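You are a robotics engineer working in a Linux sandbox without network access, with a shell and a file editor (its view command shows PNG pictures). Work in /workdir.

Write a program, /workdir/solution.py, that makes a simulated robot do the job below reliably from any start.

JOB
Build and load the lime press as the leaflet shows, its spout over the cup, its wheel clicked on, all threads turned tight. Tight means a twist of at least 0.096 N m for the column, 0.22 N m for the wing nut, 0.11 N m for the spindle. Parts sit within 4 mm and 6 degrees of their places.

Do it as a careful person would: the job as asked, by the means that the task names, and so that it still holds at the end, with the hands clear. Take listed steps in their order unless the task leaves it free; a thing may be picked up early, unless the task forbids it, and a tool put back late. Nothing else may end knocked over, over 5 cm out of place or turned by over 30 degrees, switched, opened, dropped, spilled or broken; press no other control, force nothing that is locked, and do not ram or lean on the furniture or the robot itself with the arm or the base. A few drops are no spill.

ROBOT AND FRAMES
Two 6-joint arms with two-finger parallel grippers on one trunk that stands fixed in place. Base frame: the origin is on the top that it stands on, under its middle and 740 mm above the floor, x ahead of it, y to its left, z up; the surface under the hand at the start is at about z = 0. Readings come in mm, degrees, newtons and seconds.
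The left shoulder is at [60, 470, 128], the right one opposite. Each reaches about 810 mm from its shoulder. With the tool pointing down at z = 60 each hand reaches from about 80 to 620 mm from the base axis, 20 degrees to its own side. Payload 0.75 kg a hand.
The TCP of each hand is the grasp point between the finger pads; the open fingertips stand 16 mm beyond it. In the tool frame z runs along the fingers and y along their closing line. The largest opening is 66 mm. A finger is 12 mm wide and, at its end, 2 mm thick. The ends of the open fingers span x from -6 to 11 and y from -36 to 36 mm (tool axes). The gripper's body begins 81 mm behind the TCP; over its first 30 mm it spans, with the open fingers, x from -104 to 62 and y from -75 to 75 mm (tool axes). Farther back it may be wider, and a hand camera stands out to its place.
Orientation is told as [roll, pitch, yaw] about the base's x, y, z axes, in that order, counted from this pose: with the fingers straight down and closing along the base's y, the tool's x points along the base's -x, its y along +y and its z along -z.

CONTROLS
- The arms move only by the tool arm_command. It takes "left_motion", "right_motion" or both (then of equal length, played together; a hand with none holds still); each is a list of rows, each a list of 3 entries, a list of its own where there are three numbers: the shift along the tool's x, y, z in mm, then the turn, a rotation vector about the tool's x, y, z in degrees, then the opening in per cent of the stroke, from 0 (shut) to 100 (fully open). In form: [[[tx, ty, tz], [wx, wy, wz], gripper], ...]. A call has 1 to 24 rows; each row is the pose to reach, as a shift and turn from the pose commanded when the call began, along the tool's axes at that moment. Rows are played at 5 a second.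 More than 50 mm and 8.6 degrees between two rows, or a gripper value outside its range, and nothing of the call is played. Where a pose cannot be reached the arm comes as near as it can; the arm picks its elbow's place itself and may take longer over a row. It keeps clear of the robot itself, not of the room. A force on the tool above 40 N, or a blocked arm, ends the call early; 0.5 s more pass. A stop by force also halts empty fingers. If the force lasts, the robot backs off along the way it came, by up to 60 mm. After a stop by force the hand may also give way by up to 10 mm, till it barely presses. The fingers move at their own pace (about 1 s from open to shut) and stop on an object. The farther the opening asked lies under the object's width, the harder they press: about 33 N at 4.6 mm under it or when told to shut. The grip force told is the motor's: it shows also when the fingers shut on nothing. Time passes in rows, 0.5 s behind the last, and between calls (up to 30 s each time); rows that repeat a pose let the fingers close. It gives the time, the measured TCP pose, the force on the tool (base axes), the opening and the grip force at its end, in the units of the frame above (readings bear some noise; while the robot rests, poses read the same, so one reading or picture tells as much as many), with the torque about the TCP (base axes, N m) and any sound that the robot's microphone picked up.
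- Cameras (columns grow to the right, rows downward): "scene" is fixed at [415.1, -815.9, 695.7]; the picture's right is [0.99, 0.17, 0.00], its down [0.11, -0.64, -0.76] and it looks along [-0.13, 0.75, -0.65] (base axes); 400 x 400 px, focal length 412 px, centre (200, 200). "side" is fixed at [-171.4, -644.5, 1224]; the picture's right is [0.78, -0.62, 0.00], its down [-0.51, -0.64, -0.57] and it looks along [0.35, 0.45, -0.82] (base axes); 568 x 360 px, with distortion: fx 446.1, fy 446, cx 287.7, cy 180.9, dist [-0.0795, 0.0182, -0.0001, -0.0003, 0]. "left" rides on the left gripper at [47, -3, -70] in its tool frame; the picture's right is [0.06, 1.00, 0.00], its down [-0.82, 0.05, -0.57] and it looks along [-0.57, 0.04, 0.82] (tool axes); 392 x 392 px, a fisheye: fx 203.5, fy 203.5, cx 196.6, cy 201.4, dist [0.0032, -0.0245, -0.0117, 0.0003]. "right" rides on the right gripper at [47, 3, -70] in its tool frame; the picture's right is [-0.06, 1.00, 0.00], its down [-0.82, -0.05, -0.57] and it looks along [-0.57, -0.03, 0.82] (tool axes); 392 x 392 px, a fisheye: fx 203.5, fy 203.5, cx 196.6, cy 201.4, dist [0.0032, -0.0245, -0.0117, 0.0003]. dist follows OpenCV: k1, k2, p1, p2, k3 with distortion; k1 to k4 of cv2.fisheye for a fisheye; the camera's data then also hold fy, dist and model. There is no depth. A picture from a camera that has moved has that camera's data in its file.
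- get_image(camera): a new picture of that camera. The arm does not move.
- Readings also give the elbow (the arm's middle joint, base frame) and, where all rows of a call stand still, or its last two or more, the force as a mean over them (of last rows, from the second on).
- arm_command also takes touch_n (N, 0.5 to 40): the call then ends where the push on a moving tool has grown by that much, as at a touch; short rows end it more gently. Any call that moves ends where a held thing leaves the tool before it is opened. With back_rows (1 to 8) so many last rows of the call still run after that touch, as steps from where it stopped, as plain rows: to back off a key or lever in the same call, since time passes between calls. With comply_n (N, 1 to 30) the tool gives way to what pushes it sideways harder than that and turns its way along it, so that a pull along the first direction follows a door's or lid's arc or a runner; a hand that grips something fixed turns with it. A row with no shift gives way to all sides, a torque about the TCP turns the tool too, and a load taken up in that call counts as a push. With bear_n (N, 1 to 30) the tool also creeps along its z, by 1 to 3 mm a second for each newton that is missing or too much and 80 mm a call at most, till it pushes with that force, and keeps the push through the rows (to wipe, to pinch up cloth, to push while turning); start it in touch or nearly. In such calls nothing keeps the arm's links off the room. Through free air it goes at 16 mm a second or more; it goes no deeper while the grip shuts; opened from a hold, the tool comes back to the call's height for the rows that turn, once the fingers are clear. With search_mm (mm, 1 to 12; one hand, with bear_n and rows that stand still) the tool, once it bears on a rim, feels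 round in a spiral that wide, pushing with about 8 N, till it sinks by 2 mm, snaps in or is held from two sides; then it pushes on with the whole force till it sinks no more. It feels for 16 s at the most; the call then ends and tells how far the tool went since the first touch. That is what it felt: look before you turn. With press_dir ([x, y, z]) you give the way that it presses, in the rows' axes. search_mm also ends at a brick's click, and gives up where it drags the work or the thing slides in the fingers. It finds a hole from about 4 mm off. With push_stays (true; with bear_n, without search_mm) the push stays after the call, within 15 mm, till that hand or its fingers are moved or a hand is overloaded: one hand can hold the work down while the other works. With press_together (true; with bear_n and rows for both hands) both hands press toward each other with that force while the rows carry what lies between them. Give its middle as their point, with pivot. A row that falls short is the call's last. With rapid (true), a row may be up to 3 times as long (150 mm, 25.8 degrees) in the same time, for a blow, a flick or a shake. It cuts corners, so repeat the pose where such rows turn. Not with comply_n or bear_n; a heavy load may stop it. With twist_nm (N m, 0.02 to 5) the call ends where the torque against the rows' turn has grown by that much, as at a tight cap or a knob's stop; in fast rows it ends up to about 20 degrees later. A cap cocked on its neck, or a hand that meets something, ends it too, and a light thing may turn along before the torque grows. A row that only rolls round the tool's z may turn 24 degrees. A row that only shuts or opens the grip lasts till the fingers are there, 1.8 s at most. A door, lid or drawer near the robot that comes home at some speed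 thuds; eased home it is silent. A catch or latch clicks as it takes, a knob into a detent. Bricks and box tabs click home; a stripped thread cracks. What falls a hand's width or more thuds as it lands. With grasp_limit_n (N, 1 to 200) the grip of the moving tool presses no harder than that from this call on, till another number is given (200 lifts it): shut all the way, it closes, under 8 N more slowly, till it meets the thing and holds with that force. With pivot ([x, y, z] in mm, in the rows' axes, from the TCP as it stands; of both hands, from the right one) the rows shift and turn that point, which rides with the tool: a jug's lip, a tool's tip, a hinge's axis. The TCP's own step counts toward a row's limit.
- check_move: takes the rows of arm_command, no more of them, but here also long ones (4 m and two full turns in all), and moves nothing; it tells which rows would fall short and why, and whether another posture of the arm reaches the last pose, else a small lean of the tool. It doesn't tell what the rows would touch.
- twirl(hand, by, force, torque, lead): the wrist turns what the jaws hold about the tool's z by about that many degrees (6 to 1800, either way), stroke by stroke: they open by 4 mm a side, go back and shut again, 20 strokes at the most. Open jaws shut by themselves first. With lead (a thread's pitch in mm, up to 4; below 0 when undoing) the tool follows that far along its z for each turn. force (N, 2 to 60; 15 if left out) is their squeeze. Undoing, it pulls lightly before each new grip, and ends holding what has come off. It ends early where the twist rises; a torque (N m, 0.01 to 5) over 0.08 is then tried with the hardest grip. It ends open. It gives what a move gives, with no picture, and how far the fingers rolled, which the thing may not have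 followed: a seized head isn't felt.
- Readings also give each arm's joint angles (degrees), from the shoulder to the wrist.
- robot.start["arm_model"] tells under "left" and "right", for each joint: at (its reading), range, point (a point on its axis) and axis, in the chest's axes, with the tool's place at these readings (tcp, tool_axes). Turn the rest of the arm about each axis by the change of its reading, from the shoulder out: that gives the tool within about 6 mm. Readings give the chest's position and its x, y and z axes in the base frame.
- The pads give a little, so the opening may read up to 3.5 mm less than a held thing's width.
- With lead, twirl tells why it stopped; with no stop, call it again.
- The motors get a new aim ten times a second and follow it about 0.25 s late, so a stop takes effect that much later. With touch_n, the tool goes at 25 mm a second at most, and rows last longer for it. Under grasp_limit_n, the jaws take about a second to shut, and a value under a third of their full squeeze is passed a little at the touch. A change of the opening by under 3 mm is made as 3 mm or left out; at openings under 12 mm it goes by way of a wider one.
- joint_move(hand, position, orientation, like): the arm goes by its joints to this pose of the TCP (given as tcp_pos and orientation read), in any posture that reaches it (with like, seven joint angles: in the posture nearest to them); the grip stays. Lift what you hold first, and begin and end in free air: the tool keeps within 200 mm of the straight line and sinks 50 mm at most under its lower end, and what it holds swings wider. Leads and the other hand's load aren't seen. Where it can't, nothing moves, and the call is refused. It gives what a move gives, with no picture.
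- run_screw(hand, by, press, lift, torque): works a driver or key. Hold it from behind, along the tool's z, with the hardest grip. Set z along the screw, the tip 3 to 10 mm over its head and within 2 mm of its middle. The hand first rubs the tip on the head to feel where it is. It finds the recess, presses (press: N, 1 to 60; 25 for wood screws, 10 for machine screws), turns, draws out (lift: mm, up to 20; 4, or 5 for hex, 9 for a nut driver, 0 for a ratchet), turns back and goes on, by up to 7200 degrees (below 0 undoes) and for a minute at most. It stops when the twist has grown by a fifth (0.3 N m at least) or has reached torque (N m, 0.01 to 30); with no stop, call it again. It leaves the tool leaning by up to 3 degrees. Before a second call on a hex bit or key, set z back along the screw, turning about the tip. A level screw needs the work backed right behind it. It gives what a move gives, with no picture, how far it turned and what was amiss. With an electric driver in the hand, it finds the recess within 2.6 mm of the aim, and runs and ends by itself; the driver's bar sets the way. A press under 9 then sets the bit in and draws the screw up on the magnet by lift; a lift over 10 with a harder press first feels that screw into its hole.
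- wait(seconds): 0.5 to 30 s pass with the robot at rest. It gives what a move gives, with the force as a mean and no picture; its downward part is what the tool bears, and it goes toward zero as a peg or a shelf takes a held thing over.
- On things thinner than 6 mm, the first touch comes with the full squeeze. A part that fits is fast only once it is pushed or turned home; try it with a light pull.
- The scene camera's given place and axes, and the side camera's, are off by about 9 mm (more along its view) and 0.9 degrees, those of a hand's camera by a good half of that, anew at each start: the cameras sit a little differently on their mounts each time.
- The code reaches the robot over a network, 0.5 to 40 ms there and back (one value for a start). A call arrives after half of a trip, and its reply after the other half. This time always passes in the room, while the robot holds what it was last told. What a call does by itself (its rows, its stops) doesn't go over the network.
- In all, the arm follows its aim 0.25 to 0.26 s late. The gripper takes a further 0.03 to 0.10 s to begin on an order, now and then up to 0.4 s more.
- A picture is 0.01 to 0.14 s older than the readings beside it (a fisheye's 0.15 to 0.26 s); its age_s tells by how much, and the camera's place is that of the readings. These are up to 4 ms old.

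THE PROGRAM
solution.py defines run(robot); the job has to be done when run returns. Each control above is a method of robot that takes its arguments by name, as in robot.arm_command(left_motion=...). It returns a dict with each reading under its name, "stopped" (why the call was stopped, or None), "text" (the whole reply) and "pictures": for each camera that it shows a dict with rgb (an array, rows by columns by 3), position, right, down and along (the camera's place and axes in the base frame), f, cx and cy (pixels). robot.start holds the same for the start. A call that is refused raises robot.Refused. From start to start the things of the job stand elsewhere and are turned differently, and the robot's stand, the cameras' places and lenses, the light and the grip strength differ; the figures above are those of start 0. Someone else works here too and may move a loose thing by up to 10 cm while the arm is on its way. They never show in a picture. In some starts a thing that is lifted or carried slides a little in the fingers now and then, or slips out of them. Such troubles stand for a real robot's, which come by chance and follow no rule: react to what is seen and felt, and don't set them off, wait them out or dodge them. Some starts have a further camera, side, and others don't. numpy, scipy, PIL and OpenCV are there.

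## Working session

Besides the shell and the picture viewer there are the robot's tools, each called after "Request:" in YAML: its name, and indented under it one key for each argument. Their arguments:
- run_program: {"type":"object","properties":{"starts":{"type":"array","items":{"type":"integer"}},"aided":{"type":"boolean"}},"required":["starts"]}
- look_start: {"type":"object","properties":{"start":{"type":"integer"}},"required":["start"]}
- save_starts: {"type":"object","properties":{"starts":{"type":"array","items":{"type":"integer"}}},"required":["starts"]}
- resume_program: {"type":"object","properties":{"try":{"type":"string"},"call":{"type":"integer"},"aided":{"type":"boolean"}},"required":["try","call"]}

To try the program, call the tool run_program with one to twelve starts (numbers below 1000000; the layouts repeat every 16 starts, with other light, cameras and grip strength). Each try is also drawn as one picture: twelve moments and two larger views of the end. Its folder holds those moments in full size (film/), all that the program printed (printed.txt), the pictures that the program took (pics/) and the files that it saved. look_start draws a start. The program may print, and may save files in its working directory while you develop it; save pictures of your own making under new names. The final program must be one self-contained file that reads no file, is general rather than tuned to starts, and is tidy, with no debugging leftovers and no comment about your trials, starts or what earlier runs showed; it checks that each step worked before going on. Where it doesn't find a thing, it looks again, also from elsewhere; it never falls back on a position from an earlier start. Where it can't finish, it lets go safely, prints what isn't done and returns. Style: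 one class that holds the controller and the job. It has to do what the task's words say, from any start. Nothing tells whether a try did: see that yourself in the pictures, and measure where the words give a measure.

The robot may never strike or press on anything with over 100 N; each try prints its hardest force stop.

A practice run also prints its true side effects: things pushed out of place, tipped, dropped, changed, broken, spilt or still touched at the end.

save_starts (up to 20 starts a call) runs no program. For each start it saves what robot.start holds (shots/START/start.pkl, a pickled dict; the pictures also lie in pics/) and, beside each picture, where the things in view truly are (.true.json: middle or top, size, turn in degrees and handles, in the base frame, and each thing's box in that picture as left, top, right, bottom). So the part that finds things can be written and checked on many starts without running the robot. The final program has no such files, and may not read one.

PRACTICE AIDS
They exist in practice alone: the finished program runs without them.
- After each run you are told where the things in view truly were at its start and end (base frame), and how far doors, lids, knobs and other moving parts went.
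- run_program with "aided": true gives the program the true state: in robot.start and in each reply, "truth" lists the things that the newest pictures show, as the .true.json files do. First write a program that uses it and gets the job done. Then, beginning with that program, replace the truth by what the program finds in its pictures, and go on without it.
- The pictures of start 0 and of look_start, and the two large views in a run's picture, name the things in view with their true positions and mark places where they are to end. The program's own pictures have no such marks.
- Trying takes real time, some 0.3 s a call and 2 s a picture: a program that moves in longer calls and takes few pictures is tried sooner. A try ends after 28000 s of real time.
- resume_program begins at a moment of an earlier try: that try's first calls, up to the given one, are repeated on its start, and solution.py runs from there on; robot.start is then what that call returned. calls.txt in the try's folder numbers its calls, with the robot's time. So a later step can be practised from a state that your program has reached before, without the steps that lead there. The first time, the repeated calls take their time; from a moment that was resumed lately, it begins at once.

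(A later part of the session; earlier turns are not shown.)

```bash
cd /workdir; cat src/r_turn*
```

```text
    # ------------------------------------------------------------ turning threads

    def over(self, arm, point, depth, roll, reach=599):
        """The most upright tool pose that has a point between the pads, with the wrist at this roll and within reach."""
        azimuth = heading(point - arm.shoulder)
        for lean in np.arange(0, 40, 0.5):
            axes = tool_axes(azimuth, lean)
            tool = pose(point - axes[:, 2] * (PAD[2] - depth), axes)
            if norm(tool[:3, 3] - HAND_LENGTH * tool[:3, 2] - arm.shoulder) < reach:
                break
        return tool @ pose(rotation=turn(Z * roll))

    def twist(self, arm):
        """The torque that the wrist exerts clockwise."""
        return -float(self.read_pose(arm.name)[:3, 2] @ self.reply[arm.name + "_moment"])

    def wrist(self, arm):
        return self.read_joints(arm)[5]

    def roll(self, arm, by, pace=23.0, **options):
        """Rolls the wrist; gives how far it has gone."""
        start = self.wrist(arm)
        steps = np.linspace(0, by, int(abs(by) / pace) + 2)[1:]
        self.send_in_place(arm, [pose(rotation=turn(Z * step)) for step in steps], **options)
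        return self.wrist(arm) - start

    def to_go(self, part):
        """How far a threaded part has still to go down."""
        return (part.seat - part.site.at)[2, 3]

    def round_thread(self, arm, part, roll, rise=0.0):
        """The tool pose with the fingers round a threaded part, or that far above."""
        thread = THREADS[part.kind]
        depth = min(thread.depth, self.to_go(part) + thread.height - 3)
        point = part.frame[:3, 3] + Z * (thread.height + rise)
        return self.over(arm, point, depth, roll, thread.reach) @ pose(-X * thread.shift)

    def stroke(self, arm, part):
        """The wrist's roll at the start of a stroke, and the stroke's length.

        A nut is held between its wings. A leaning hand keeps its pads nearly upright until the thread has taken well.
        """
        if part.kind == "nut":
            return wrap(heading(part.frame[:3, 3] - arm.shoulder) - heading(part.frame[:3, 0]) + 60, 180) - 60, 180.0
        turns = (part.site.release - self.to_go(part)) / THREADS[part.kind].pitch
        lean = angle(self.round_thread(arm, part, 0)[:3, 2], -Z)
        half = np.degrees(np.arcsin(min(1.0, (4 + 7 * turns) / max(lean, 1.0))))
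        return -half, 2 * half

    def wrist_friction(self, arm):
        """The torque that it takes to roll the empty hand."""
        self.roll(arm, -20)
        readings = []
        for _ in range(4):
            self.roll(arm, 5)
            readings.append(self.twist(arm))
        return float(np.clip(np.median(readings), 0.02, 0.2))

    def fasten(self, part):
        """Sets a threaded part on its thread and turns it down until it is tight."""
        if not self.turns_up(part) and part.seat is None:
            self.set_in(part)
        thread, arm = THREADS[part.kind], self.nearest_arm(part.frame[:3, 3])
        start, clear = self.stroke(arm, part)[0], part.shape.height - thread.height + thread.depth + 10
        self.face(arm, part.site, lambda: self.round_thread(arm, part, start, clear))
        self.grip(arm, thread.opening, grasp_limit_n=thread.squeeze)
        friction = self.wrist_friction(arm)
        self.slide(arm, self.round_thread(arm, part, start, clear / 2), 8)
        DEBUG and print("  wind", part.kind, arm.name, "lean %.1f" % angle(self.tool(arm)[:3, 2], -Z), "start %.0f friction %.2f" % (start, friction))
        try:
            self.wind(arm, part, friction)
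        finally:
            self.grip(arm, thread.opening, grasp_limit_n=200)
            self.slide(arm, moved(self.tool(arm), Z * clear), 12)
            self.grip(arm, OPEN)

    def wind(self, arm, part, friction):
        """Turns a part down its thread, stroke by stroke, and tightens it at the end."""
        thread, site, overdue = THREADS[part.kind], part.site, 0.0
        for count in range(32):
            self.regrip(arm, part, thread.squeeze, look=count % 2 == 0)
            if site.release - self.to_go(part) < thread.pressed:
                self.slide(arm, moved(self.tool(arm), -Z * 5), 3, contact=True)
            near_end = self.to_go(part) < 0.2 * site.release
            length = min(self.stroke(arm, part)[1], 160 - self.wrist(arm))
            gone = self.turn_down(arm, part, length, pace=12.0 if near_end else 23.0, twist_nm=thread.notice)
            overdue += gone * (self.to_go(part) < 0.01)
            DEBUG and print("  stroke %d gone %.0f left %.1f M %.2f w %.1f" % (count, gone, self.to_go(part), self.twist(arm), self.width(arm)), difference(self.tool(arm), self.round_thread(arm, part, self.wrist(arm)))[:3], near_truth(self, part))
            if (self.reply["stopped"] or overdue > 300) and self.tighten(arm, part, friction):
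                if self.to_go(part) < 0.2 * site.release or self.tighten(arm, part, friction, anew=True):
                    return self.seat(part, moved(part.frame, -Z * self.to_go(part)))
            if overdue > 1100:
                break
        part.seat, part.fallen = None, True
        raise Trouble(f"the {part.kind} does not get tight")

    def holds(self, arm, part):
        """Whether the opening tells that the fingers are on the round body of a threaded part."""
        low, high = THREADS[part.kind].held
        return low < self.width(arm) < high

    def descend(self, arm, goal):
        """Lowers the tool to a pose in one go, which leaves the joints steadier than small corrections do."""
        aim = goal
        for count in range(3):
            if count:
                self.slide(arm, moved(aim, Z * 10), 6)
            self.slide(arm, aim, 4)
            error = (self.tool(arm) - goal)[:3, 3]
            if (norm(error[:2]) < 1.6 + 0.4 * count and -4.5 < error[2] < 2) or self.pressed(arm):
                break
            aim = moved(aim, -0.6 * error)

    def regrip(self, arm, part, squeeze, look=False, start=None):
        """Opens the fingers, rolls them back, centres them anew round a threaded part and shuts them on it.

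        Round a nut they roll well above the crossbar, and a quarter turn on where they have met its wings.
        """
        thread, winged = THREADS[part.kind], part.kind == "nut"
        for attempt, along in enumerate((0, 0, 0, 2.5, -2.5)):
            roll = self.stroke(arm, part)[0] if start is None else start
            if self.width(arm) < thread.opening - 3:
                self.grip(arm, thread.opening)
            if winged:
                arm.opening = 62
                self.slide(arm, self.round_thread(arm, part, self.wrist(arm), 14), 6)
            if abs(roll - self.wrist(arm)) > 4:
                self.roll(arm, roll - self.wrist(arm), twist_nm=0.25)
                if self.reply["stopped"]:
                    raise Trouble("the open fingers have caught on the press")
            if (look or attempt) and not all(self.sight_site(arm, part.site)):
                raise Trouble("the press is not where it was")
            arm.opening = thread.opening
            goal = self.round_thread(arm, part, roll) @ pose(-X * along)
            error = difference(self.tool(arm), goal)
            if winged:
                self.descend(arm, goal)
            elif norm(error[:2]) > 1.0 or abs(error[2]) > 2.0:
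                self.settle(arm, goal)
            DEBUG and setattr(self, "was", self.tool(arm))
            self.grip(arm, thread.width - 4.7, grasp_limit_n=squeeze)
            DEBUG and winged and print("    regrip", difference(self.was, goal)[:3], difference(self.tool(arm), goal)[:3])
            if self.holds(arm, part) and not (winged and (self.tool(arm) - goal)[2, 3] > 4.5):
                return
            DEBUG and print("  missed", self.width(arm), difference(self.tool(arm), goal)[:3])
            if winged and self.width(arm) > 24:
                self.seat(part, pose(part.frame[:3, 3], turn(Z * heading(self.tool(arm)[:3, 1]))))
        part.seat, part.fallen = None, True
        raise Trouble(f"the {part.kind} is not on its thread")

    def turn_down(self, arm, part, by, **options):
        """Turns a held part on its thread and notes how far it has come; gives the turn."""
        gone = self.roll(arm, by, **options)
        drop = min(THREADS[part.kind].pitch * gone / 360, self.to_go(part))
        self.seat(part, pose(part.frame[:3, 3] - Z * drop, turn(Z * heading(self.tool(arm)[:3, 0]))))
        return gone

    def tighten(self, arm, part, friction, anew=False):
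        """Turns on in small steps with the full squeeze; tells whether the thread holds the wanted torque.

        The fingers slip on a round part before its thread can come to harm; a nut is turned by its wings.
        """
        winged, tight, torques = part.kind == "nut", THREADS[part.kind].tight, []
        if anew or not winged or self.wrist(arm) > 45 or not self.holds(arm, part):
            self.regrip(arm, part, 200, look=anew, start=None if winged else -25.0)
        self.grip(arm, THREADS[part.kind].width - 8, grasp_limit_n=200)
        while self.holds(arm, part) and self.wrist(arm) < 160 and len(torques) < (28 if winged else 10):
            self.turn_down(arm, part, 4 if winged else 5)
            torques.append(self.twist(arm) - friction)
            if torques[-1] > tight if winged else len(torques) > 4 and np.median(torques[-4:]) > tight:
                DEBUG and print("  tight", np.array(torques).round(2).tolist(), "w", self.width(arm), near_truth(self, part))
                return self.holds(arm, part)
            if len(torques) > 5 and max(torques[-5:]) < 0.07:
                break
        DEBUG and print("  not tight", np.array(torques).round(2).tolist(), "w", self.width(arm), near_truth(self, part))
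        return False

    # ------------------------------------------------------------ the wheel

    def click_on(self, wheel):
        """Sets the wheel on the spindle's peg and presses on it with the fingertips until it clicks."""
        if not self.turns_up(wheel) and wheel.seat is None:
            self.clicked = False
            self.set_in(wheel)

        def top():
            return place(self.goal(wheel), Z * (wheel.shape.height + wheel.site.release))

        arm = self.nearest_arm(top())
        if not self.clicked:
            self.face(arm, wheel.site, lambda: self.over(arm, top() + Z * 22, 0, 0))
            self.grip(arm, 0, grasp_limit_n=200)
            self.settle(arm, self.over(arm, top() + Z * 3, 0, 0), 1.2)
            for force in (8, 14, 20, 25, 30, 30):
                self.send(arm, [np.eye(4)] * 6, bear_n=force, press_dir=(-self.tool(arm)[2, :3]).tolist())
                off = place(self.tool(arm), Z * PAD[2]) - top()
                DEBUG and print("  press", force, off, self.reply[arm.name + "_ft_force"], self.clicked)
                if self.clicked or norm(off[:2]) > 12 or off[2] < -10:
                    break
            self.slide(arm, moved(self.tool(arm), Z * 12), 6)
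            self.slide(arm, self.over(arm, top() + Z * 30, 0, 0), 10)
            self.grip(arm, OPEN)
        if not self.inspect(wheel, self.two_views(wheel)) or not self.clicked:
            raise Trouble("the wheel has not clicked on")
```

```bash
cd /workdir; cat src/p_hand*
```

```text
    # ------------------------------------------------------------ taking and carrying

    def room_at(self, arm, goal, obstacles, carried):
        """The room round the hand at a pose, or less than none where the arm cannot take that pose."""
        if reach_to_spare(arm.shoulder, goal) < 2:
            return -1.0
        return self.clearance(arm, joints_for(arm.shoulder, goal), obstacles, carried)

    def share_hidden(self, part, eye):
        marks = place(part.frame, surface_points(part.shape.solids)[::3])
        return 1 - clear_sight(marks, eye, self.obstacles([part])).mean()

    def vantages(self, arm, part, earlier, farther=0):
        """The best (cost, pose) for a close view of a part from a new direction; a third view is taken from above."""
        target, above = place(part.frame, part.shape.middle), len(earlier) > 1
        azimuth, now = heading(target - arm.shoulder), self.joints(arm)
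        obstacles, fingers = self.obstacles(), self.carried_points(arm)
        options = []
        for roll, lean, distance in itertools.product(range(-90, 91, 15), (-15, 0, 15, 30, 45), (0, 35, 80, 150)):
            goal = self.viewpoint(target, azimuth + roll, lean, 135 + part.shape.height / 2 + farther + distance)
            eye = place(goal, arm.mount[:3, 3])
            alike = sum(max(0.0, 50 - angle(eye - target, view.camera[:3, 3] - target)) for view in earlier)
            effort = 0.1 * np.abs(joints_for(arm.shoulder, goal) - now).max()
            slant = 3 * angle(eye - target, Z) if above else 0.3 * abs(lean - 15)
            options.append((0.3 * distance + slant + 0.05 * abs(roll) + alike + effort, eye, goal))
        ranked = []
        for cost, eye, goal in sorted(options, key=lambda option: option[0]):
            if len(ranked) > 2 and cost > ranked[2][0]:
                break
            if self.room_at(arm, goal, obstacles, fingers) > 18:
                share = self.share_hidden(part, eye)
                ranked.append((cost + 100 * share + 200 * ramp(share, 0.65, 0.95), goal))
                ranked.sort(key=lambda option: option[0])
        return ranked[:3]

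    def look_at(self, arm, part, earlier, farther=0):
        for _, goal in self.vantages(arm, part, earlier, farther):
            with contextlib.suppress(Trouble):
                self.travel(arm, goal)
                return self.look(arm)
        raise Trouble(f"the {arm.name} hand gets no view of the {part.kind}")

    def close_views(self, part, arm=None, farther=0):
        """Views of the place where a part is thought to be; none if the hand cannot get there."""
        arm, views = arm or self.nearest_arm(part.frame[:3, 3]), []
        with contextlib.suppress(Trouble):
            for _ in range(3 if part.kind == "pan" and not farther else 2):
                views.append(self.look_at(arm, part, views, farther))
        for board in self.boards.values():
            if views and norm((board.frame - views[0].camera)[:2, 3]) < 260:
                self.refit_board(board, views)
        return views

    def leads(self, part):
        """Places at which a part may be, from ever wider looks."""
        if part.frame is not None:
            last = place(part.frame, part.shape.middle)
            yield from [part.frame] if part.hints is None else part.hints
            part.frame, part.fallen = pose([*last[:2], 5]), True
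            yield from self.spot(part, self.close_views(part, farther=120))[:3]
        for shift in (0, 32, -30, 10):
            part.frame = None
            yield from self.spot(part, self.look_round(shift))[:4]
            part.fallen = True

    def locate(self, part, arm=None):
        """Measures a loose part in two close views; where it is not there, looks for it nearby, then all over."""
        part.misses = []
        for part.frame in self.leads(part):
            for _ in range(2):
                views = self.close_views(part, arm)
                if views and self.measure(part, views):
                    part.misses, part.hints = [], None
                    return views
                part.misses.append(place(part.frame, part.shape.middle))
                arm = None
                if not self.glimpse(part, views):
                    break
        part.frame = None
        raise Missing(f"the {part.kind} is not to be found")

    def glimpse(self, part, views):
        """Tells whether views that were meant for one place show the part at another, and notes that one."""
        for part.frame in self.spot(part, views)[:2]:
            if self.measure(part, views):
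                return True
        return False

    def nearest_arm(self, point):
        return min(self.arms.values(), key=lambda arm: norm(arm.shoulder - point))

    def measure(self, part, views):
        """Takes the pose of a part from close views, if they show it near where it is thought to be."""
        form, hiding, middle = part.shape, self.obstacles([part]), place(part.frame, part.shape.middle)
        floor, leaning = self.floor_under(middle), part.kind == "column" and part.frame[2, 2] < 0.98
        result = Data(support=-1.0) if leaning else rest_near(form, part.frame, views, self.floors(), hiding)
        if form.tips and (part.fallen or part.kind == "nut") and middle[2] < floor + 45:
            result = max(result, rest_anyhow(form, np.r_[middle[:2], floor], views, self.floors(), hiding), key=evidence)
        if leaning or (form.lies and not form.period and part.fallen and result.support < 0.45):
            result = max(result, rest_freely(form, middle, views, hiding), key=lambda each: each.support)
        if part.kind == "wheel":
            result.frame = socket_down(form, result.frame, views)
        colour = colour_match(form, result.frame, views)
        DEBUG and print("  measure", part.kind, place(result.frame, part.shape.middle), result.frame[:3, 2].round(2).tolist(), "support %.2f colour %.2f" % (result.support, colour))
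        twins = [other.frame for other in self.parts if other.kind == part.kind and other is not part and other.frame is not None]
        at_home = part.site is not None and norm((result.frame - self.goal(part))[:3, 3]) < 10 + part.site.release
        needed = dict(basket=0, nut=0.5).get(part.kind, 0.3) * (0.3 if at_home else 1)
        poor = result.count < 40 * (form.height > 30) or result.support < (0.35 if form.gleams else 0.4 if form.faint else 0.42) or colour < needed
        if poor or any(norm(place(twin - result.frame, form.middle)) < 9 for twin in twins):
            return False
        part.frame = result.frame
        return True

    def refit_board(self, board, views):
        """Takes the place of a board from close views that show enough of it; what lies on it goes along."""
        result = fit_board(board.shape, board.frame, views, 66, 21, self.placed() + [(self.base(), BASE.solids)])
        if result.count < 150 or result.support < 0.48:
            return
        shift, plate = result.frame @ inverse(board.frame), [(board.frame, board.shape.solids[:1])]
        DEBUG and norm((result.frame - board.frame)[:2, 3]) > 12 and print("  board %.2f" % result.support, difference(result.frame, board.frame)[[0, 1, 5]])
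        for part in self.parts:
            if part.frame is not None and norm((shift @ part.frame - part.frame)[:2, 3]) > 14:
                if distance_to(plate, np.array([[*place(part.frame, part.shape.middle)[:2], 5]])) < 0:
                    part.frame = shift @ part.frame
        board.frame = result.frame

    def strain(self, arm, tool, widths, uprights, slack=0.0):
        """What speaks against a pose of the hand: little room, little reach or a twisted wrist."""
        spare = reach_to_spare(arm.shoulder, tool)
        if spare + slack < 2:
            return np.inf
        q = joints_for(arm.shoulder, tool)
        fingers = distance_to(uprights, place(tool, np.vstack([finger_points(width) for width in widths])))
        hand = self.clearance(arm, q, uprights + self.floors(), np.zeros((0, 3))) if fingers + slack > 0.8 else -np.inf
        if hand + slack < 5:
            return np.inf
        return (3 * max(0.0, 6 - fingers) + max(0.0, 20 - hand) + 0.5 * max(0.0, 20 - spare) + 0.04 * abs(q[5])
                + 0.06 * abs(q[3]))

    def floors(self):
        """The table, the boards and the base's plate."""
        return [(np.eye(4), [TABLE])] + [(frame, solids[:1]) for frame, solids in self.furniture()]

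    def uprights(self, without):
        """All that stands on the floors, but for one part."""
        return [(frame, solids[1:]) for frame, solids in self.furniture()] + self.placed([without])

    def floor_under(self, point):
        """The height of the floor at a point."""
        return max(height for height in (0, 10, PLATE_TOP) if distance_to(self.floors(), np.array([[*point[:2], height - 1]])) < 0)

    def off_floor(self, tool, grip, floors):
        """The tool pose drawn back just so far that the fingertips clear the floor, or None if that is too far."""
        tips = np.vstack([finger_points(width) for width in (grip.opening, grip.width)])
        for back in np.arange(0, max(3.3 if grip.low else 2.5, 0.7 * grip.depth), 0.8):
            drawn = tool @ pose(-Z * back)
            if distance_to(floors, place(drawn, tips)) > 0.6:
                return drawn, back
        return None, np.inf

    def plan(self, part, goal=None, arms=None):
        """The best hand and grip to take a part from where it lies to a goal, or else to its site; None if there is none."""
        goals, lift = [goal], 24
        if goal is None:
            goals = [moved(self.goal(part), Z * part.site.release) @ spin for spin in self.turns_of(part)]
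            lift = part.site.entry + 12 - part.site.release
        uprights, ends = self.uprights(part), {}

        def onward(arm, grip):
            key = (arm.name, (grip.lean, grip.width, grip.point[2]) if len(goals) > 2 else id(grip.tool))
            if key not in ends:
                ends[key] = min(self.end_strain(arm, each @ grip.tool, grip, lift, uprights) for each in goals)
            return ends[key] + grip.awkward * (goal is None)

        return self.best_grip(part, onward, arms)

    def best_grip(self, part, onward, arms=None):
        """The best hand and grip to take a part up with, given what speaks against each of them afterwards."""
        uprights, plans = self.uprights(part), []
        lowest = place(part.frame, surface_points(part.shape.solids))[:, 2].min()
        sunk = np.clip(lowest - self.floor_under(place(part.frame, part.shape.middle)), -5, 0)
        floors = [(moved(frame, Z * sunk), solids) for frame, solids in self.floors()]
        ledges = [(frame, solids) for frame, solids in floors if solids[0].high[2] + sunk > lowest + 5]
        for arm in arms or self.arms.values():
            for grip in narrowed(GRIPS[part.kind]) if part.cramped else GRIPS[part.kind]:
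                tool = part.frame @ grip.tool
                slope = 0.58 if grip.side else 0.2 if abs(grip.lean) > 45 else 0.42
                if tool[2, 2] > -0.55 or abs(tool[2, 1]) > slope or reach_to_spare(arm.shoulder, tool) < 2:
                    continue
                tool, back = self.off_floor(tool, grip, floors)
                if tool is None or min(reach_to_spare(arm.shoulder, each) for each in self.way_out(tool, grip)) < 0:
                    continue
                cost = self.strain(arm, tool, (grip.opening, grip.width), uprights, slack=1.2 * part.cramped)
                if cost < np.inf:
                    cost += grip.cost + 4 * back * (not grip.low)
                    cost += 250 * max(0.0, abs(tool[2, 1]) - 0.08) * (abs(grip.lean) > 45) + onward(arm, grip)
                    cost += 15 * sum(arm is other and norm(difference(tool, failed)[3:]) < 20 for other, failed in part.failures)
                    cost += 3 * max(0.0, 4 - distance_to(ledges, place(tool, finger_points(grip.opening))))
                    plans.append(Data(arm=arm, grip=grip, tool=tool, hold=inverse(tool) @ part.frame, cost=cost,
                                      touch=grip.low and back > 0))
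        for plan in sorted((plan for plan in plans if plan.cost < np.inf), key=lambda plan: plan.cost)[:30]:
            if all(self.allowed(plan.arm, tool) for tool in (plan.tool, *self.way_out(plan.tool, plan.grip))):
                return plan
        return None

    def way_out(self, tool, grip):
        """The poses in front of a grip and above it."""
        return tool @ pose(-Z * (22 + PAD[2] - place(inverse(grip.tool), grip.point)[2])), moved(tool, Z * 14)

    def end_strain(self, arm, tool, grip, lift, uprights, slack=0.0):
        """What speaks against setting a load down in this pose of the hand, coming from lift above it."""
        spare = min(reach_to_spare(arm.shoulder, each) for each in (moved(tool, Z * lift), tool @ pose(-Z * 20)))
        if spare + slack < 1 or abs(tool[2, 1]) > 0.45 or tool[2, 2] > 0.05 + 0.03 * slack:
            return np.inf
        return self.strain(arm, moved(tool, Z * 2), [grip.width + 4], uprights, slack) + 5 * max(0.0, 1 - spare) + 0.4 * max(0.0, 20 - spare)

    def settle(self, arm, goal, tolerance=0.8, pace=4.0):
        """Brings the tool to a pose and corrects what the joints' friction leaves over."""
        for _ in range(4):
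            self.slide(arm, goal, pace)
            error = difference(self.tool(arm), goal)
            if (norm(error[:2]) < tolerance and abs(error[2]) < 1.8 * tolerance) or self.pressed(arm):
                break

    def pick(self, part):
        """Takes up a part in such a way that it can be set in its place; lays it anew first if that helps."""
        relaid = False
        for _ in range(5):
            views = self.locate(part)
            if self.stand_up(part, views):
                continue
            plan = self.plan(part)
            cost = plan.cost if plan else np.inf
            if cost > 45 and not (relaid and plan) and self.lay_anew(part, views, cost - 12):
                relaid = True
            elif plan:
                return self.lift(self.grasp(part, plan, views))
            elif not self.nudge(part, views[0].arm):
                if part.cramped:
                    break
                part.cramped = True
        raise Trouble(f"no hand can take the {part.kind} to its place")

    def grasp(self, part, plan, views):
        """Closes in on a part, takes a last look and grips it; gives the arm."""
        arm, grip, planned = plan.arm, plan.grip, part.frame
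        DEBUG and print("  plan", part.kind, plan.arm.name, "lean", plan.grip.lean, "w", plan.grip.width, "cost %.0f" % plan.cost)
        if arm is not views[0].arm:
            views = self.locate(part, arm)
            shift = place(part.frame - planned, part.shape.middle)
            if norm(shift) > 15 or angle(part.frame[:3, 2], planned[:3, 2]) > 8:
                raise Trouble(f"the {part.kind} has been moved")
            if not part.shape.period or norm(difference(part.frame, planned)[3:]) > 10:
                part.frame = moved(planned, shift)
        self.travel(arm, self.way_out(part.frame @ inverse(plan.hold), grip)[0])
        views, hiding = views + [self.look(arm)], self.obstacles([part])
        result = fit_part(part.shape, part.frame, views, (2, 2, 2, 1, 1, 2), (4, 2.5, 2), hiding=hiding)
        last = fit_part(part.shape, result.frame, views[-1:], (1, 1, 1, 0.5, 0.5, 1), (2.5, 2), hiding=hiding)
        DEBUG and print("  last look %.2f %.2f" % (result.support, last.support), difference(result.frame, part.frame), difference(last.frame, result.frame))
        if last.support < (0.15 if part.shape.gleams else 0.25):
            part.failures.append((arm, plan.tool))
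            raise Trouble(f"the {part.kind} is not where it was seen")
        part.frame = last.frame
        goal = part.frame @ inverse(plan.hold)
        arm.opening = grip.opening
        for short in (norm(self.tool(arm)[:3, 3] - goal[:3, 3]) - 16, 5):
            self.slide(arm, goal @ pose(-Z * short), 8, touch_n=18)
            if self.pressed(arm) and norm(self.tool(arm)[:3, 3] - goal[:3, 3]) > 9:
                part.failures += [(arm, plan.tool)] * 2
                raise Trouble(f"something is in the way to the {part.kind}")
        self.settle(arm, goal, 1.0)
        if plan.touch:
            self.slide(arm, moved(goal, -Z * 3), 3)
        before = self.tool(arm)
        if (before - goal)[2, 3] < 4:
            self.grip(arm, 0, grasp_limit_n=grip.squeeze)
        DEBUG and print("  grasp", difference(before, goal), "w", self.width(arm), "f", self.reply[arm.name + "_grip_force"], self.reply[arm.name + "_ft_force"])
        if not -4 < self.width(arm) - grip.width < 3:
            self.let_go(arm, grip.opening)
            part.failures.append((arm, plan.tool))
            raise Trouble(f"the {part.kind} is not in the fingers")
        found = inverse(before) @ part.frame
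        arm.load, arm.grip, part.seat, part.source, part.cramped = part, grip, None, part.frame, False
        arm.hold = swung(plan.hold, place(plan.hold, grip.point), Y * difference(found, plan.hold)[4])
        arm.hold = moved(arm.hold, place(found - arm.hold, grip.point) * [1, 0, 1])
        return arm

    def lift(self, arm):
        """Raises the load clear of what lies round it."""
        tool, points, obstacles = self.tool(arm), self.carried_points(arm), self.obstacles([arm.load])
        rise = next((rise for rise in range(14, 80, 6) if distance_to(obstacles, place(tool, points) + Z * rise) > 4), 14)
        self.slide(arm, moved(tool, Z * rise), 10)
        return arm

    def let_go(self, arm, opening, back=25):
        """Opens the fingers and draws them back; where they jam in something, they first close a little."""
        if arm.load:
            arm.load.frame = self.tool(arm) @ arm.hold
        arm.load = arm.hold = None
        self.grip(arm, opening, grasp_limit_n=200)
        if self.width(arm) < opening - 2:
            self.grip(arm, opening)
        if self.width(arm) < opening - 2:
            DEBUG and print("  jam", self.width(arm), opening)
            self.grip(arm, self.width(arm) - 3)
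        self.slide(arm, self.tool(arm) @ pose(-Z * back), 12)

    def put_down(self, arm, frame, on_edge=False):
        """Sets the load down where it can rest, or on an edge from which it tips over."""
        self.travel(arm, self.hold_at(arm, frame, 24), pace=36)
        self.slide(arm, self.hold_at(arm, frame, 6), 6)
        self.settle(arm, self.hold_at(arm, frame, 0.5), 1.2)
        if on_edge:
            self.slide(arm, self.hold_at(arm, frame, -4), 2, contact=True)
        DEBUG and print("  put", difference(self.tool(arm) @ arm.hold, frame), self.reply[arm.name + "_ft_force"], self.width(arm))
        self.let_go(arm, min(arm.grip.opening, arm.grip.width + (8 if arm.grip.side else 10)))
        if abs(self.tool(arm)[2, 1]) > 0.3:
            self.slide(arm, moved(self.tool(arm), Z * 30), 12)
        self.grip(arm, OPEN)

    def open_places(self, part, arm):
        """Points on the table or a board with room all round, those handiest for the arm first."""
        obstacles, places = self.uprights(part) + [(self.base(), BASE.solids)], []
        reach = max(norm(corner - part.shape.middle) for body in part.shape.solids for corner in body.corners)
        for azimuth, radius in itertools.product(range(-15, 70, 5), range(250, 440, 20)):
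            point = self.facing(arm, azimuth, radius, 10)[:3, 3]
            levels = {self.floor_under(each) for each in circle(min(reach, 50) + 12, 0, point[:2], 12)}
            room = distance_to(obstacles, circle(reach, 15, point[:2], 16))
            if len(levels) == 1 and room > 10 and abs(point[1]) < 500 and self.is_free(point + Z * 8, part):
                places.append((room - 0.1 * abs(radius - 340), np.r_[point[:2], levels.pop()]))
        return [point for _, point in sorted(places, key=lambda entry: -entry[0])]

    def lay_anew(self, part, views, limit):
        """Moves a part to a place from which it is easier to take on, if both moves cost no more than the limit."""
        source, arm, options = part.frame, views[0].arm, []
        if part.shape.tips and source[2, 2] < 0.6:
            return False
        for point, swing in itertools.product(self.open_places(part, arm)[:12:4], (0, 45, -45, 90, -90, 180)):
            part.frame = laid(part.shape, source, point, heading(point - arm.shoulder) + swing)
            onward = self.plan(part)
            options.append((onward.cost if onward else np.inf, part.frame))
        part.frame, plans = source, []
        for cost, goal in sorted(options, key=lambda option: option[0])[:10]:
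            plan = cost <= limit and self.plan(part, goal)
            if plan and plan.cost <= limit:
                plans.append((min(cost, 150) + plan.cost, plan, goal))
        if plans:
            _, plan, goal = min(plans, key=lambda entry: entry[0])
            self.put_down(self.lift(self.grasp(part, plan, views)), goal)
        return bool(plans)

    def nudge(self, part, arm):
        """Pushes a part that no grip can get at across its floor with the shut fingers, to where it has more room."""
        body, middle = [(part.frame, part.shape.solids)], place(part.frame, part.shape.middle)
        floor, points, fingers = self.floor_under(middle), place(part.frame, surface_points(part.shape.solids)), finger_points(0)
        obstacles = self.uprights(part) + [(frame, solids) for frame, solids in self.floors() if solids[0].high[2] > floor + 5]
        now, options = distance_to(obstacles, points), []
        for yaw in range(0, 360, 15):
            way = turn(Z * yaw) @ X
            rooms = [distance_to(obstacles, points + way * gone) for gone in (6, 16, 30)]
            if min(rooms) < min(now - 2.5, 1.0):
                continue
            source, part.frame = part.frame, moved(part.frame, way * 30)
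            then, part.frame = self.best_grip(part, lambda *_: 0), source
            if then is None and not part.cramped:
                continue
            for spin, lean in itertools.product((0, 90, 180, 270), (0, 20, -20)):
                axes = tool_axes(yaw + spin, lean)
                start = pose([*middle[:2], floor + 4] - axes @ PAD, axes)
                while distance_to(body, place(start, fingers)) < 4:
                    start = moved(start, -2 * way)
                cost = sum(self.strain(arm, moved(start, shift), [0], obstacles) for shift in (Z * 35, 0, way * 18, way * 36))
                cost += 40 * (self.floor_under(middle + way * 40) != floor) - 3 * min(rooms[-1], 20) + (then.cost if then else 150)
                cost += 30 * sum(norm(difference(start, failed)) < 20 for _, failed in part.failures)
                options.append((cost, start, way))
        for cost, start, way in sorted(options, key=lambda option: option[0])[:5]:
            if cost < np.inf and self.allowed(arm, start):
                DEBUG and print("  nudge", way, start[:3, 3], "cost %.0f" % cost)
                part.failures.append((arm, start))
                self.grip(arm, 0, grasp_limit_n=200)
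                self.travel(arm, moved(start, Z * 35))
                self.slide(arm, moved(start, Z * 4), 6, touch_n=14)
                self.settle(arm, start, 1.5)
                self.slide(arm, moved(start, way * 36), 4, touch_n=14)
                self.slide(arm, moved(self.tool(arm), Z * 35 - way * 6), 10)
                self.grip(arm, OPEN)
                part.frame, part.fallen = moved(part.frame, way * 27), True
                return True
        return False

    def release_pose(self, arm, part, tool, width, places, swings, tilts):
        """The best (cost, pose of the hand) to set a part on one of these places, at one of these (tilt, cost).

        tool is the hand in the part's axes; with no swing it points away from the shoulder.
        """
        form, uprights, options = part.shape, self.uprights(part), []
        for point, swing, (tilt, cost) in itertools.product(places, swings, tilts):
            axes = turn(Z * (heading(point - arm.shoulder) + swing)) @ turn(Y * tilt) @ turn(-Z * heading(tool[:3, 2]))
            goal = on_floor(form, axes, point) @ tool
            if min(reach_to_spare(arm.shoulder, each) for each in (moved(goal, Z * 24), goal @ pose(-Z * 25))) > 2:
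                options.append((self.strain(arm, goal, [width + 8], uprights) + cost, goal))
        best = sorted((option for option in options if option[0] < np.inf), key=lambda option: option[0])[:8]
        return next((option for option in best if self.allowed(arm, option[1])), (np.inf, None))

    def tip(self, arm, frame, rest):
        """Sets the load down in a pose from which it falls to a resting tilt."""
        part, middle = arm.load, place(frame, arm.load.shape.middle)
        over = angle(frame[:3, 2], Z) - rest
        self.put_down(arm, frame, on_edge=abs(over) > 1)
        axes = turn(unit(np.cross(frame[:3, 2], Z)) * over) @ frame[:3, :3]
        part.frame, part.fallen = on_floor(part.shape, axes, np.r_[middle[:2], self.floor_under(middle)]), True

    def stand_up(self, part, views):
        """Takes a toppled part and sets it on its edge, so that it tips upright or, from its head, onto its side."""
        def release(arm, grip):
            key = rest, arm.name, *np.round(grip.tool[2], 2)
            if key not in ends:
                tilts = [(rest + share * margin, 40 * share ** 4) for share in (1, 0.92, 0.84, 0.76, 0.6, 0.3)]
                swings = (0, 35, -35) if angle(grip.tool[:3, 2], -Z) > rest + 42 else ()
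                ends[key] = self.release_pose(arm, part, grip.tool, grip.width, places[arm.name], swings, tilts)
            return ends[key]

        if not part.shape.tips or part.frame[2, 2] > 0.6:
            return False
        places, ends = {arm.name: self.open_places(part, arm)[:50] for arm in self.arms.values()}, {}
        for rest, margin in zip((0, 90), part.shape.tips[:1 + (part.frame[2, 2] < -0.4)]):
            plan = self.best_grip(part, lambda arm, grip: release(arm, grip)[0])
            if plan:
                goal = release(plan.arm, plan.grip)[1] @ inverse(plan.grip.tool)
                DEBUG and print("  stand up at", goal[:3, 3], "tilt %.0f" % angle(goal[:3, 2], Z), "tool", release(plan.arm, plan.grip)[1][2, :3] * 10)
                self.tip(self.lift(self.grasp(part, plan, views)), goal, rest)
                return True
        return False

    def put_back(self, arm):
        """Sets the load on an open place, as upright as the hand can hold it there; a lifted basket goes back to its seat."""
        part, tool = arm.load, None
        part.failures.append((arm, part.source @ inverse(arm.hold)))
        if part.kind != "basket" or norm((part.source - self.goal(part))[:2, 3]) > 12:
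            tilts = [(tilt, 30 * (tilt > 0) + (90 - tilt if part.shape.gleams and tilt else tilt)) for tilt in range(0, 91, 15)]
            tool = self.release_pose(arm, part, inverse(arm.hold), arm.grip.width, self.open_places(part, arm)[:40:4],
                                     range(0, 360, 45), tilts)[1]
        if tool is None:
            return self.put_down(arm, part.source)
        frame = tool @ arm.hold
        DEBUG and print("  put back at", frame[:3, 3], "tilt %.0f" % angle(frame[:3, 2], Z))
        self.tip(arm, frame, part.shape.lies[0] if part.shape.lies and angle(frame[:3, 2], Z) > max(part.shape.tips[:1] or [5]) else 0)

    def check_hold(self, arm, view):
        """Sees how the load lies in the fingers."""
        part, tool = arm.load, self.tool(arm)
        axes = np.kron(np.eye(2), tool[:3, :3])
        lever = np.eye(6)
        lever[:3, 3:] = np.cross(np.eye(3), arm.hold[:3, :3] @ (part.shape.middle - arm.grip.point)).T * np.pi / 180
        doubt = axes @ lever @ np.diag([1.5, 0.5, 2] + ([2, 4, 2] if part.kind == "nut" else [0.7, 2, 0.7])) ** 2 @ lever.T @ axes.T
        doubt[5, 5] += 2.5 ** 2 * (part.shape.period == 360)
        result = fit_part(part.shape, tool @ arm.hold, [view], doubt, (8, 5, 3, 2))
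        if result.support < 0.45:
            slide, swivel = SWIVELS.get(part.kind, (9, 15))
            slips = itertools.product(range(-slide, slide + 1, 3), range(-slide, slide + 4, 3), range(-swivel, swivel + 1, 5))
            guesses = [tool @ moved(swung(arm.hold, place(arm.hold, arm.grip.point), Y * pitch), [x, 0, z]) for x, z, pitch in slips]
            fits = [fit_part(part.shape, guess, [view], doubt, (5, 3, 2)) for guess in best_shifts(part.shape, guesses, [view], (0, 0, 0))]
            result = max([result] + fits, key=lambda each: each.support + 0.06 * (each is result))
        DEBUG and print("  hold %.2f" % result.support, result.count, difference(inverse(tool) @ result.frame, arm.hold))
        if result.support > 0.4:
            arm.hold = inverse(tool) @ result.frame
        elif result.support < 0.33 and part.attempt < 4:
            raise Trouble(f"the {part.kind} does not lie in the fingers as it was taken")
```

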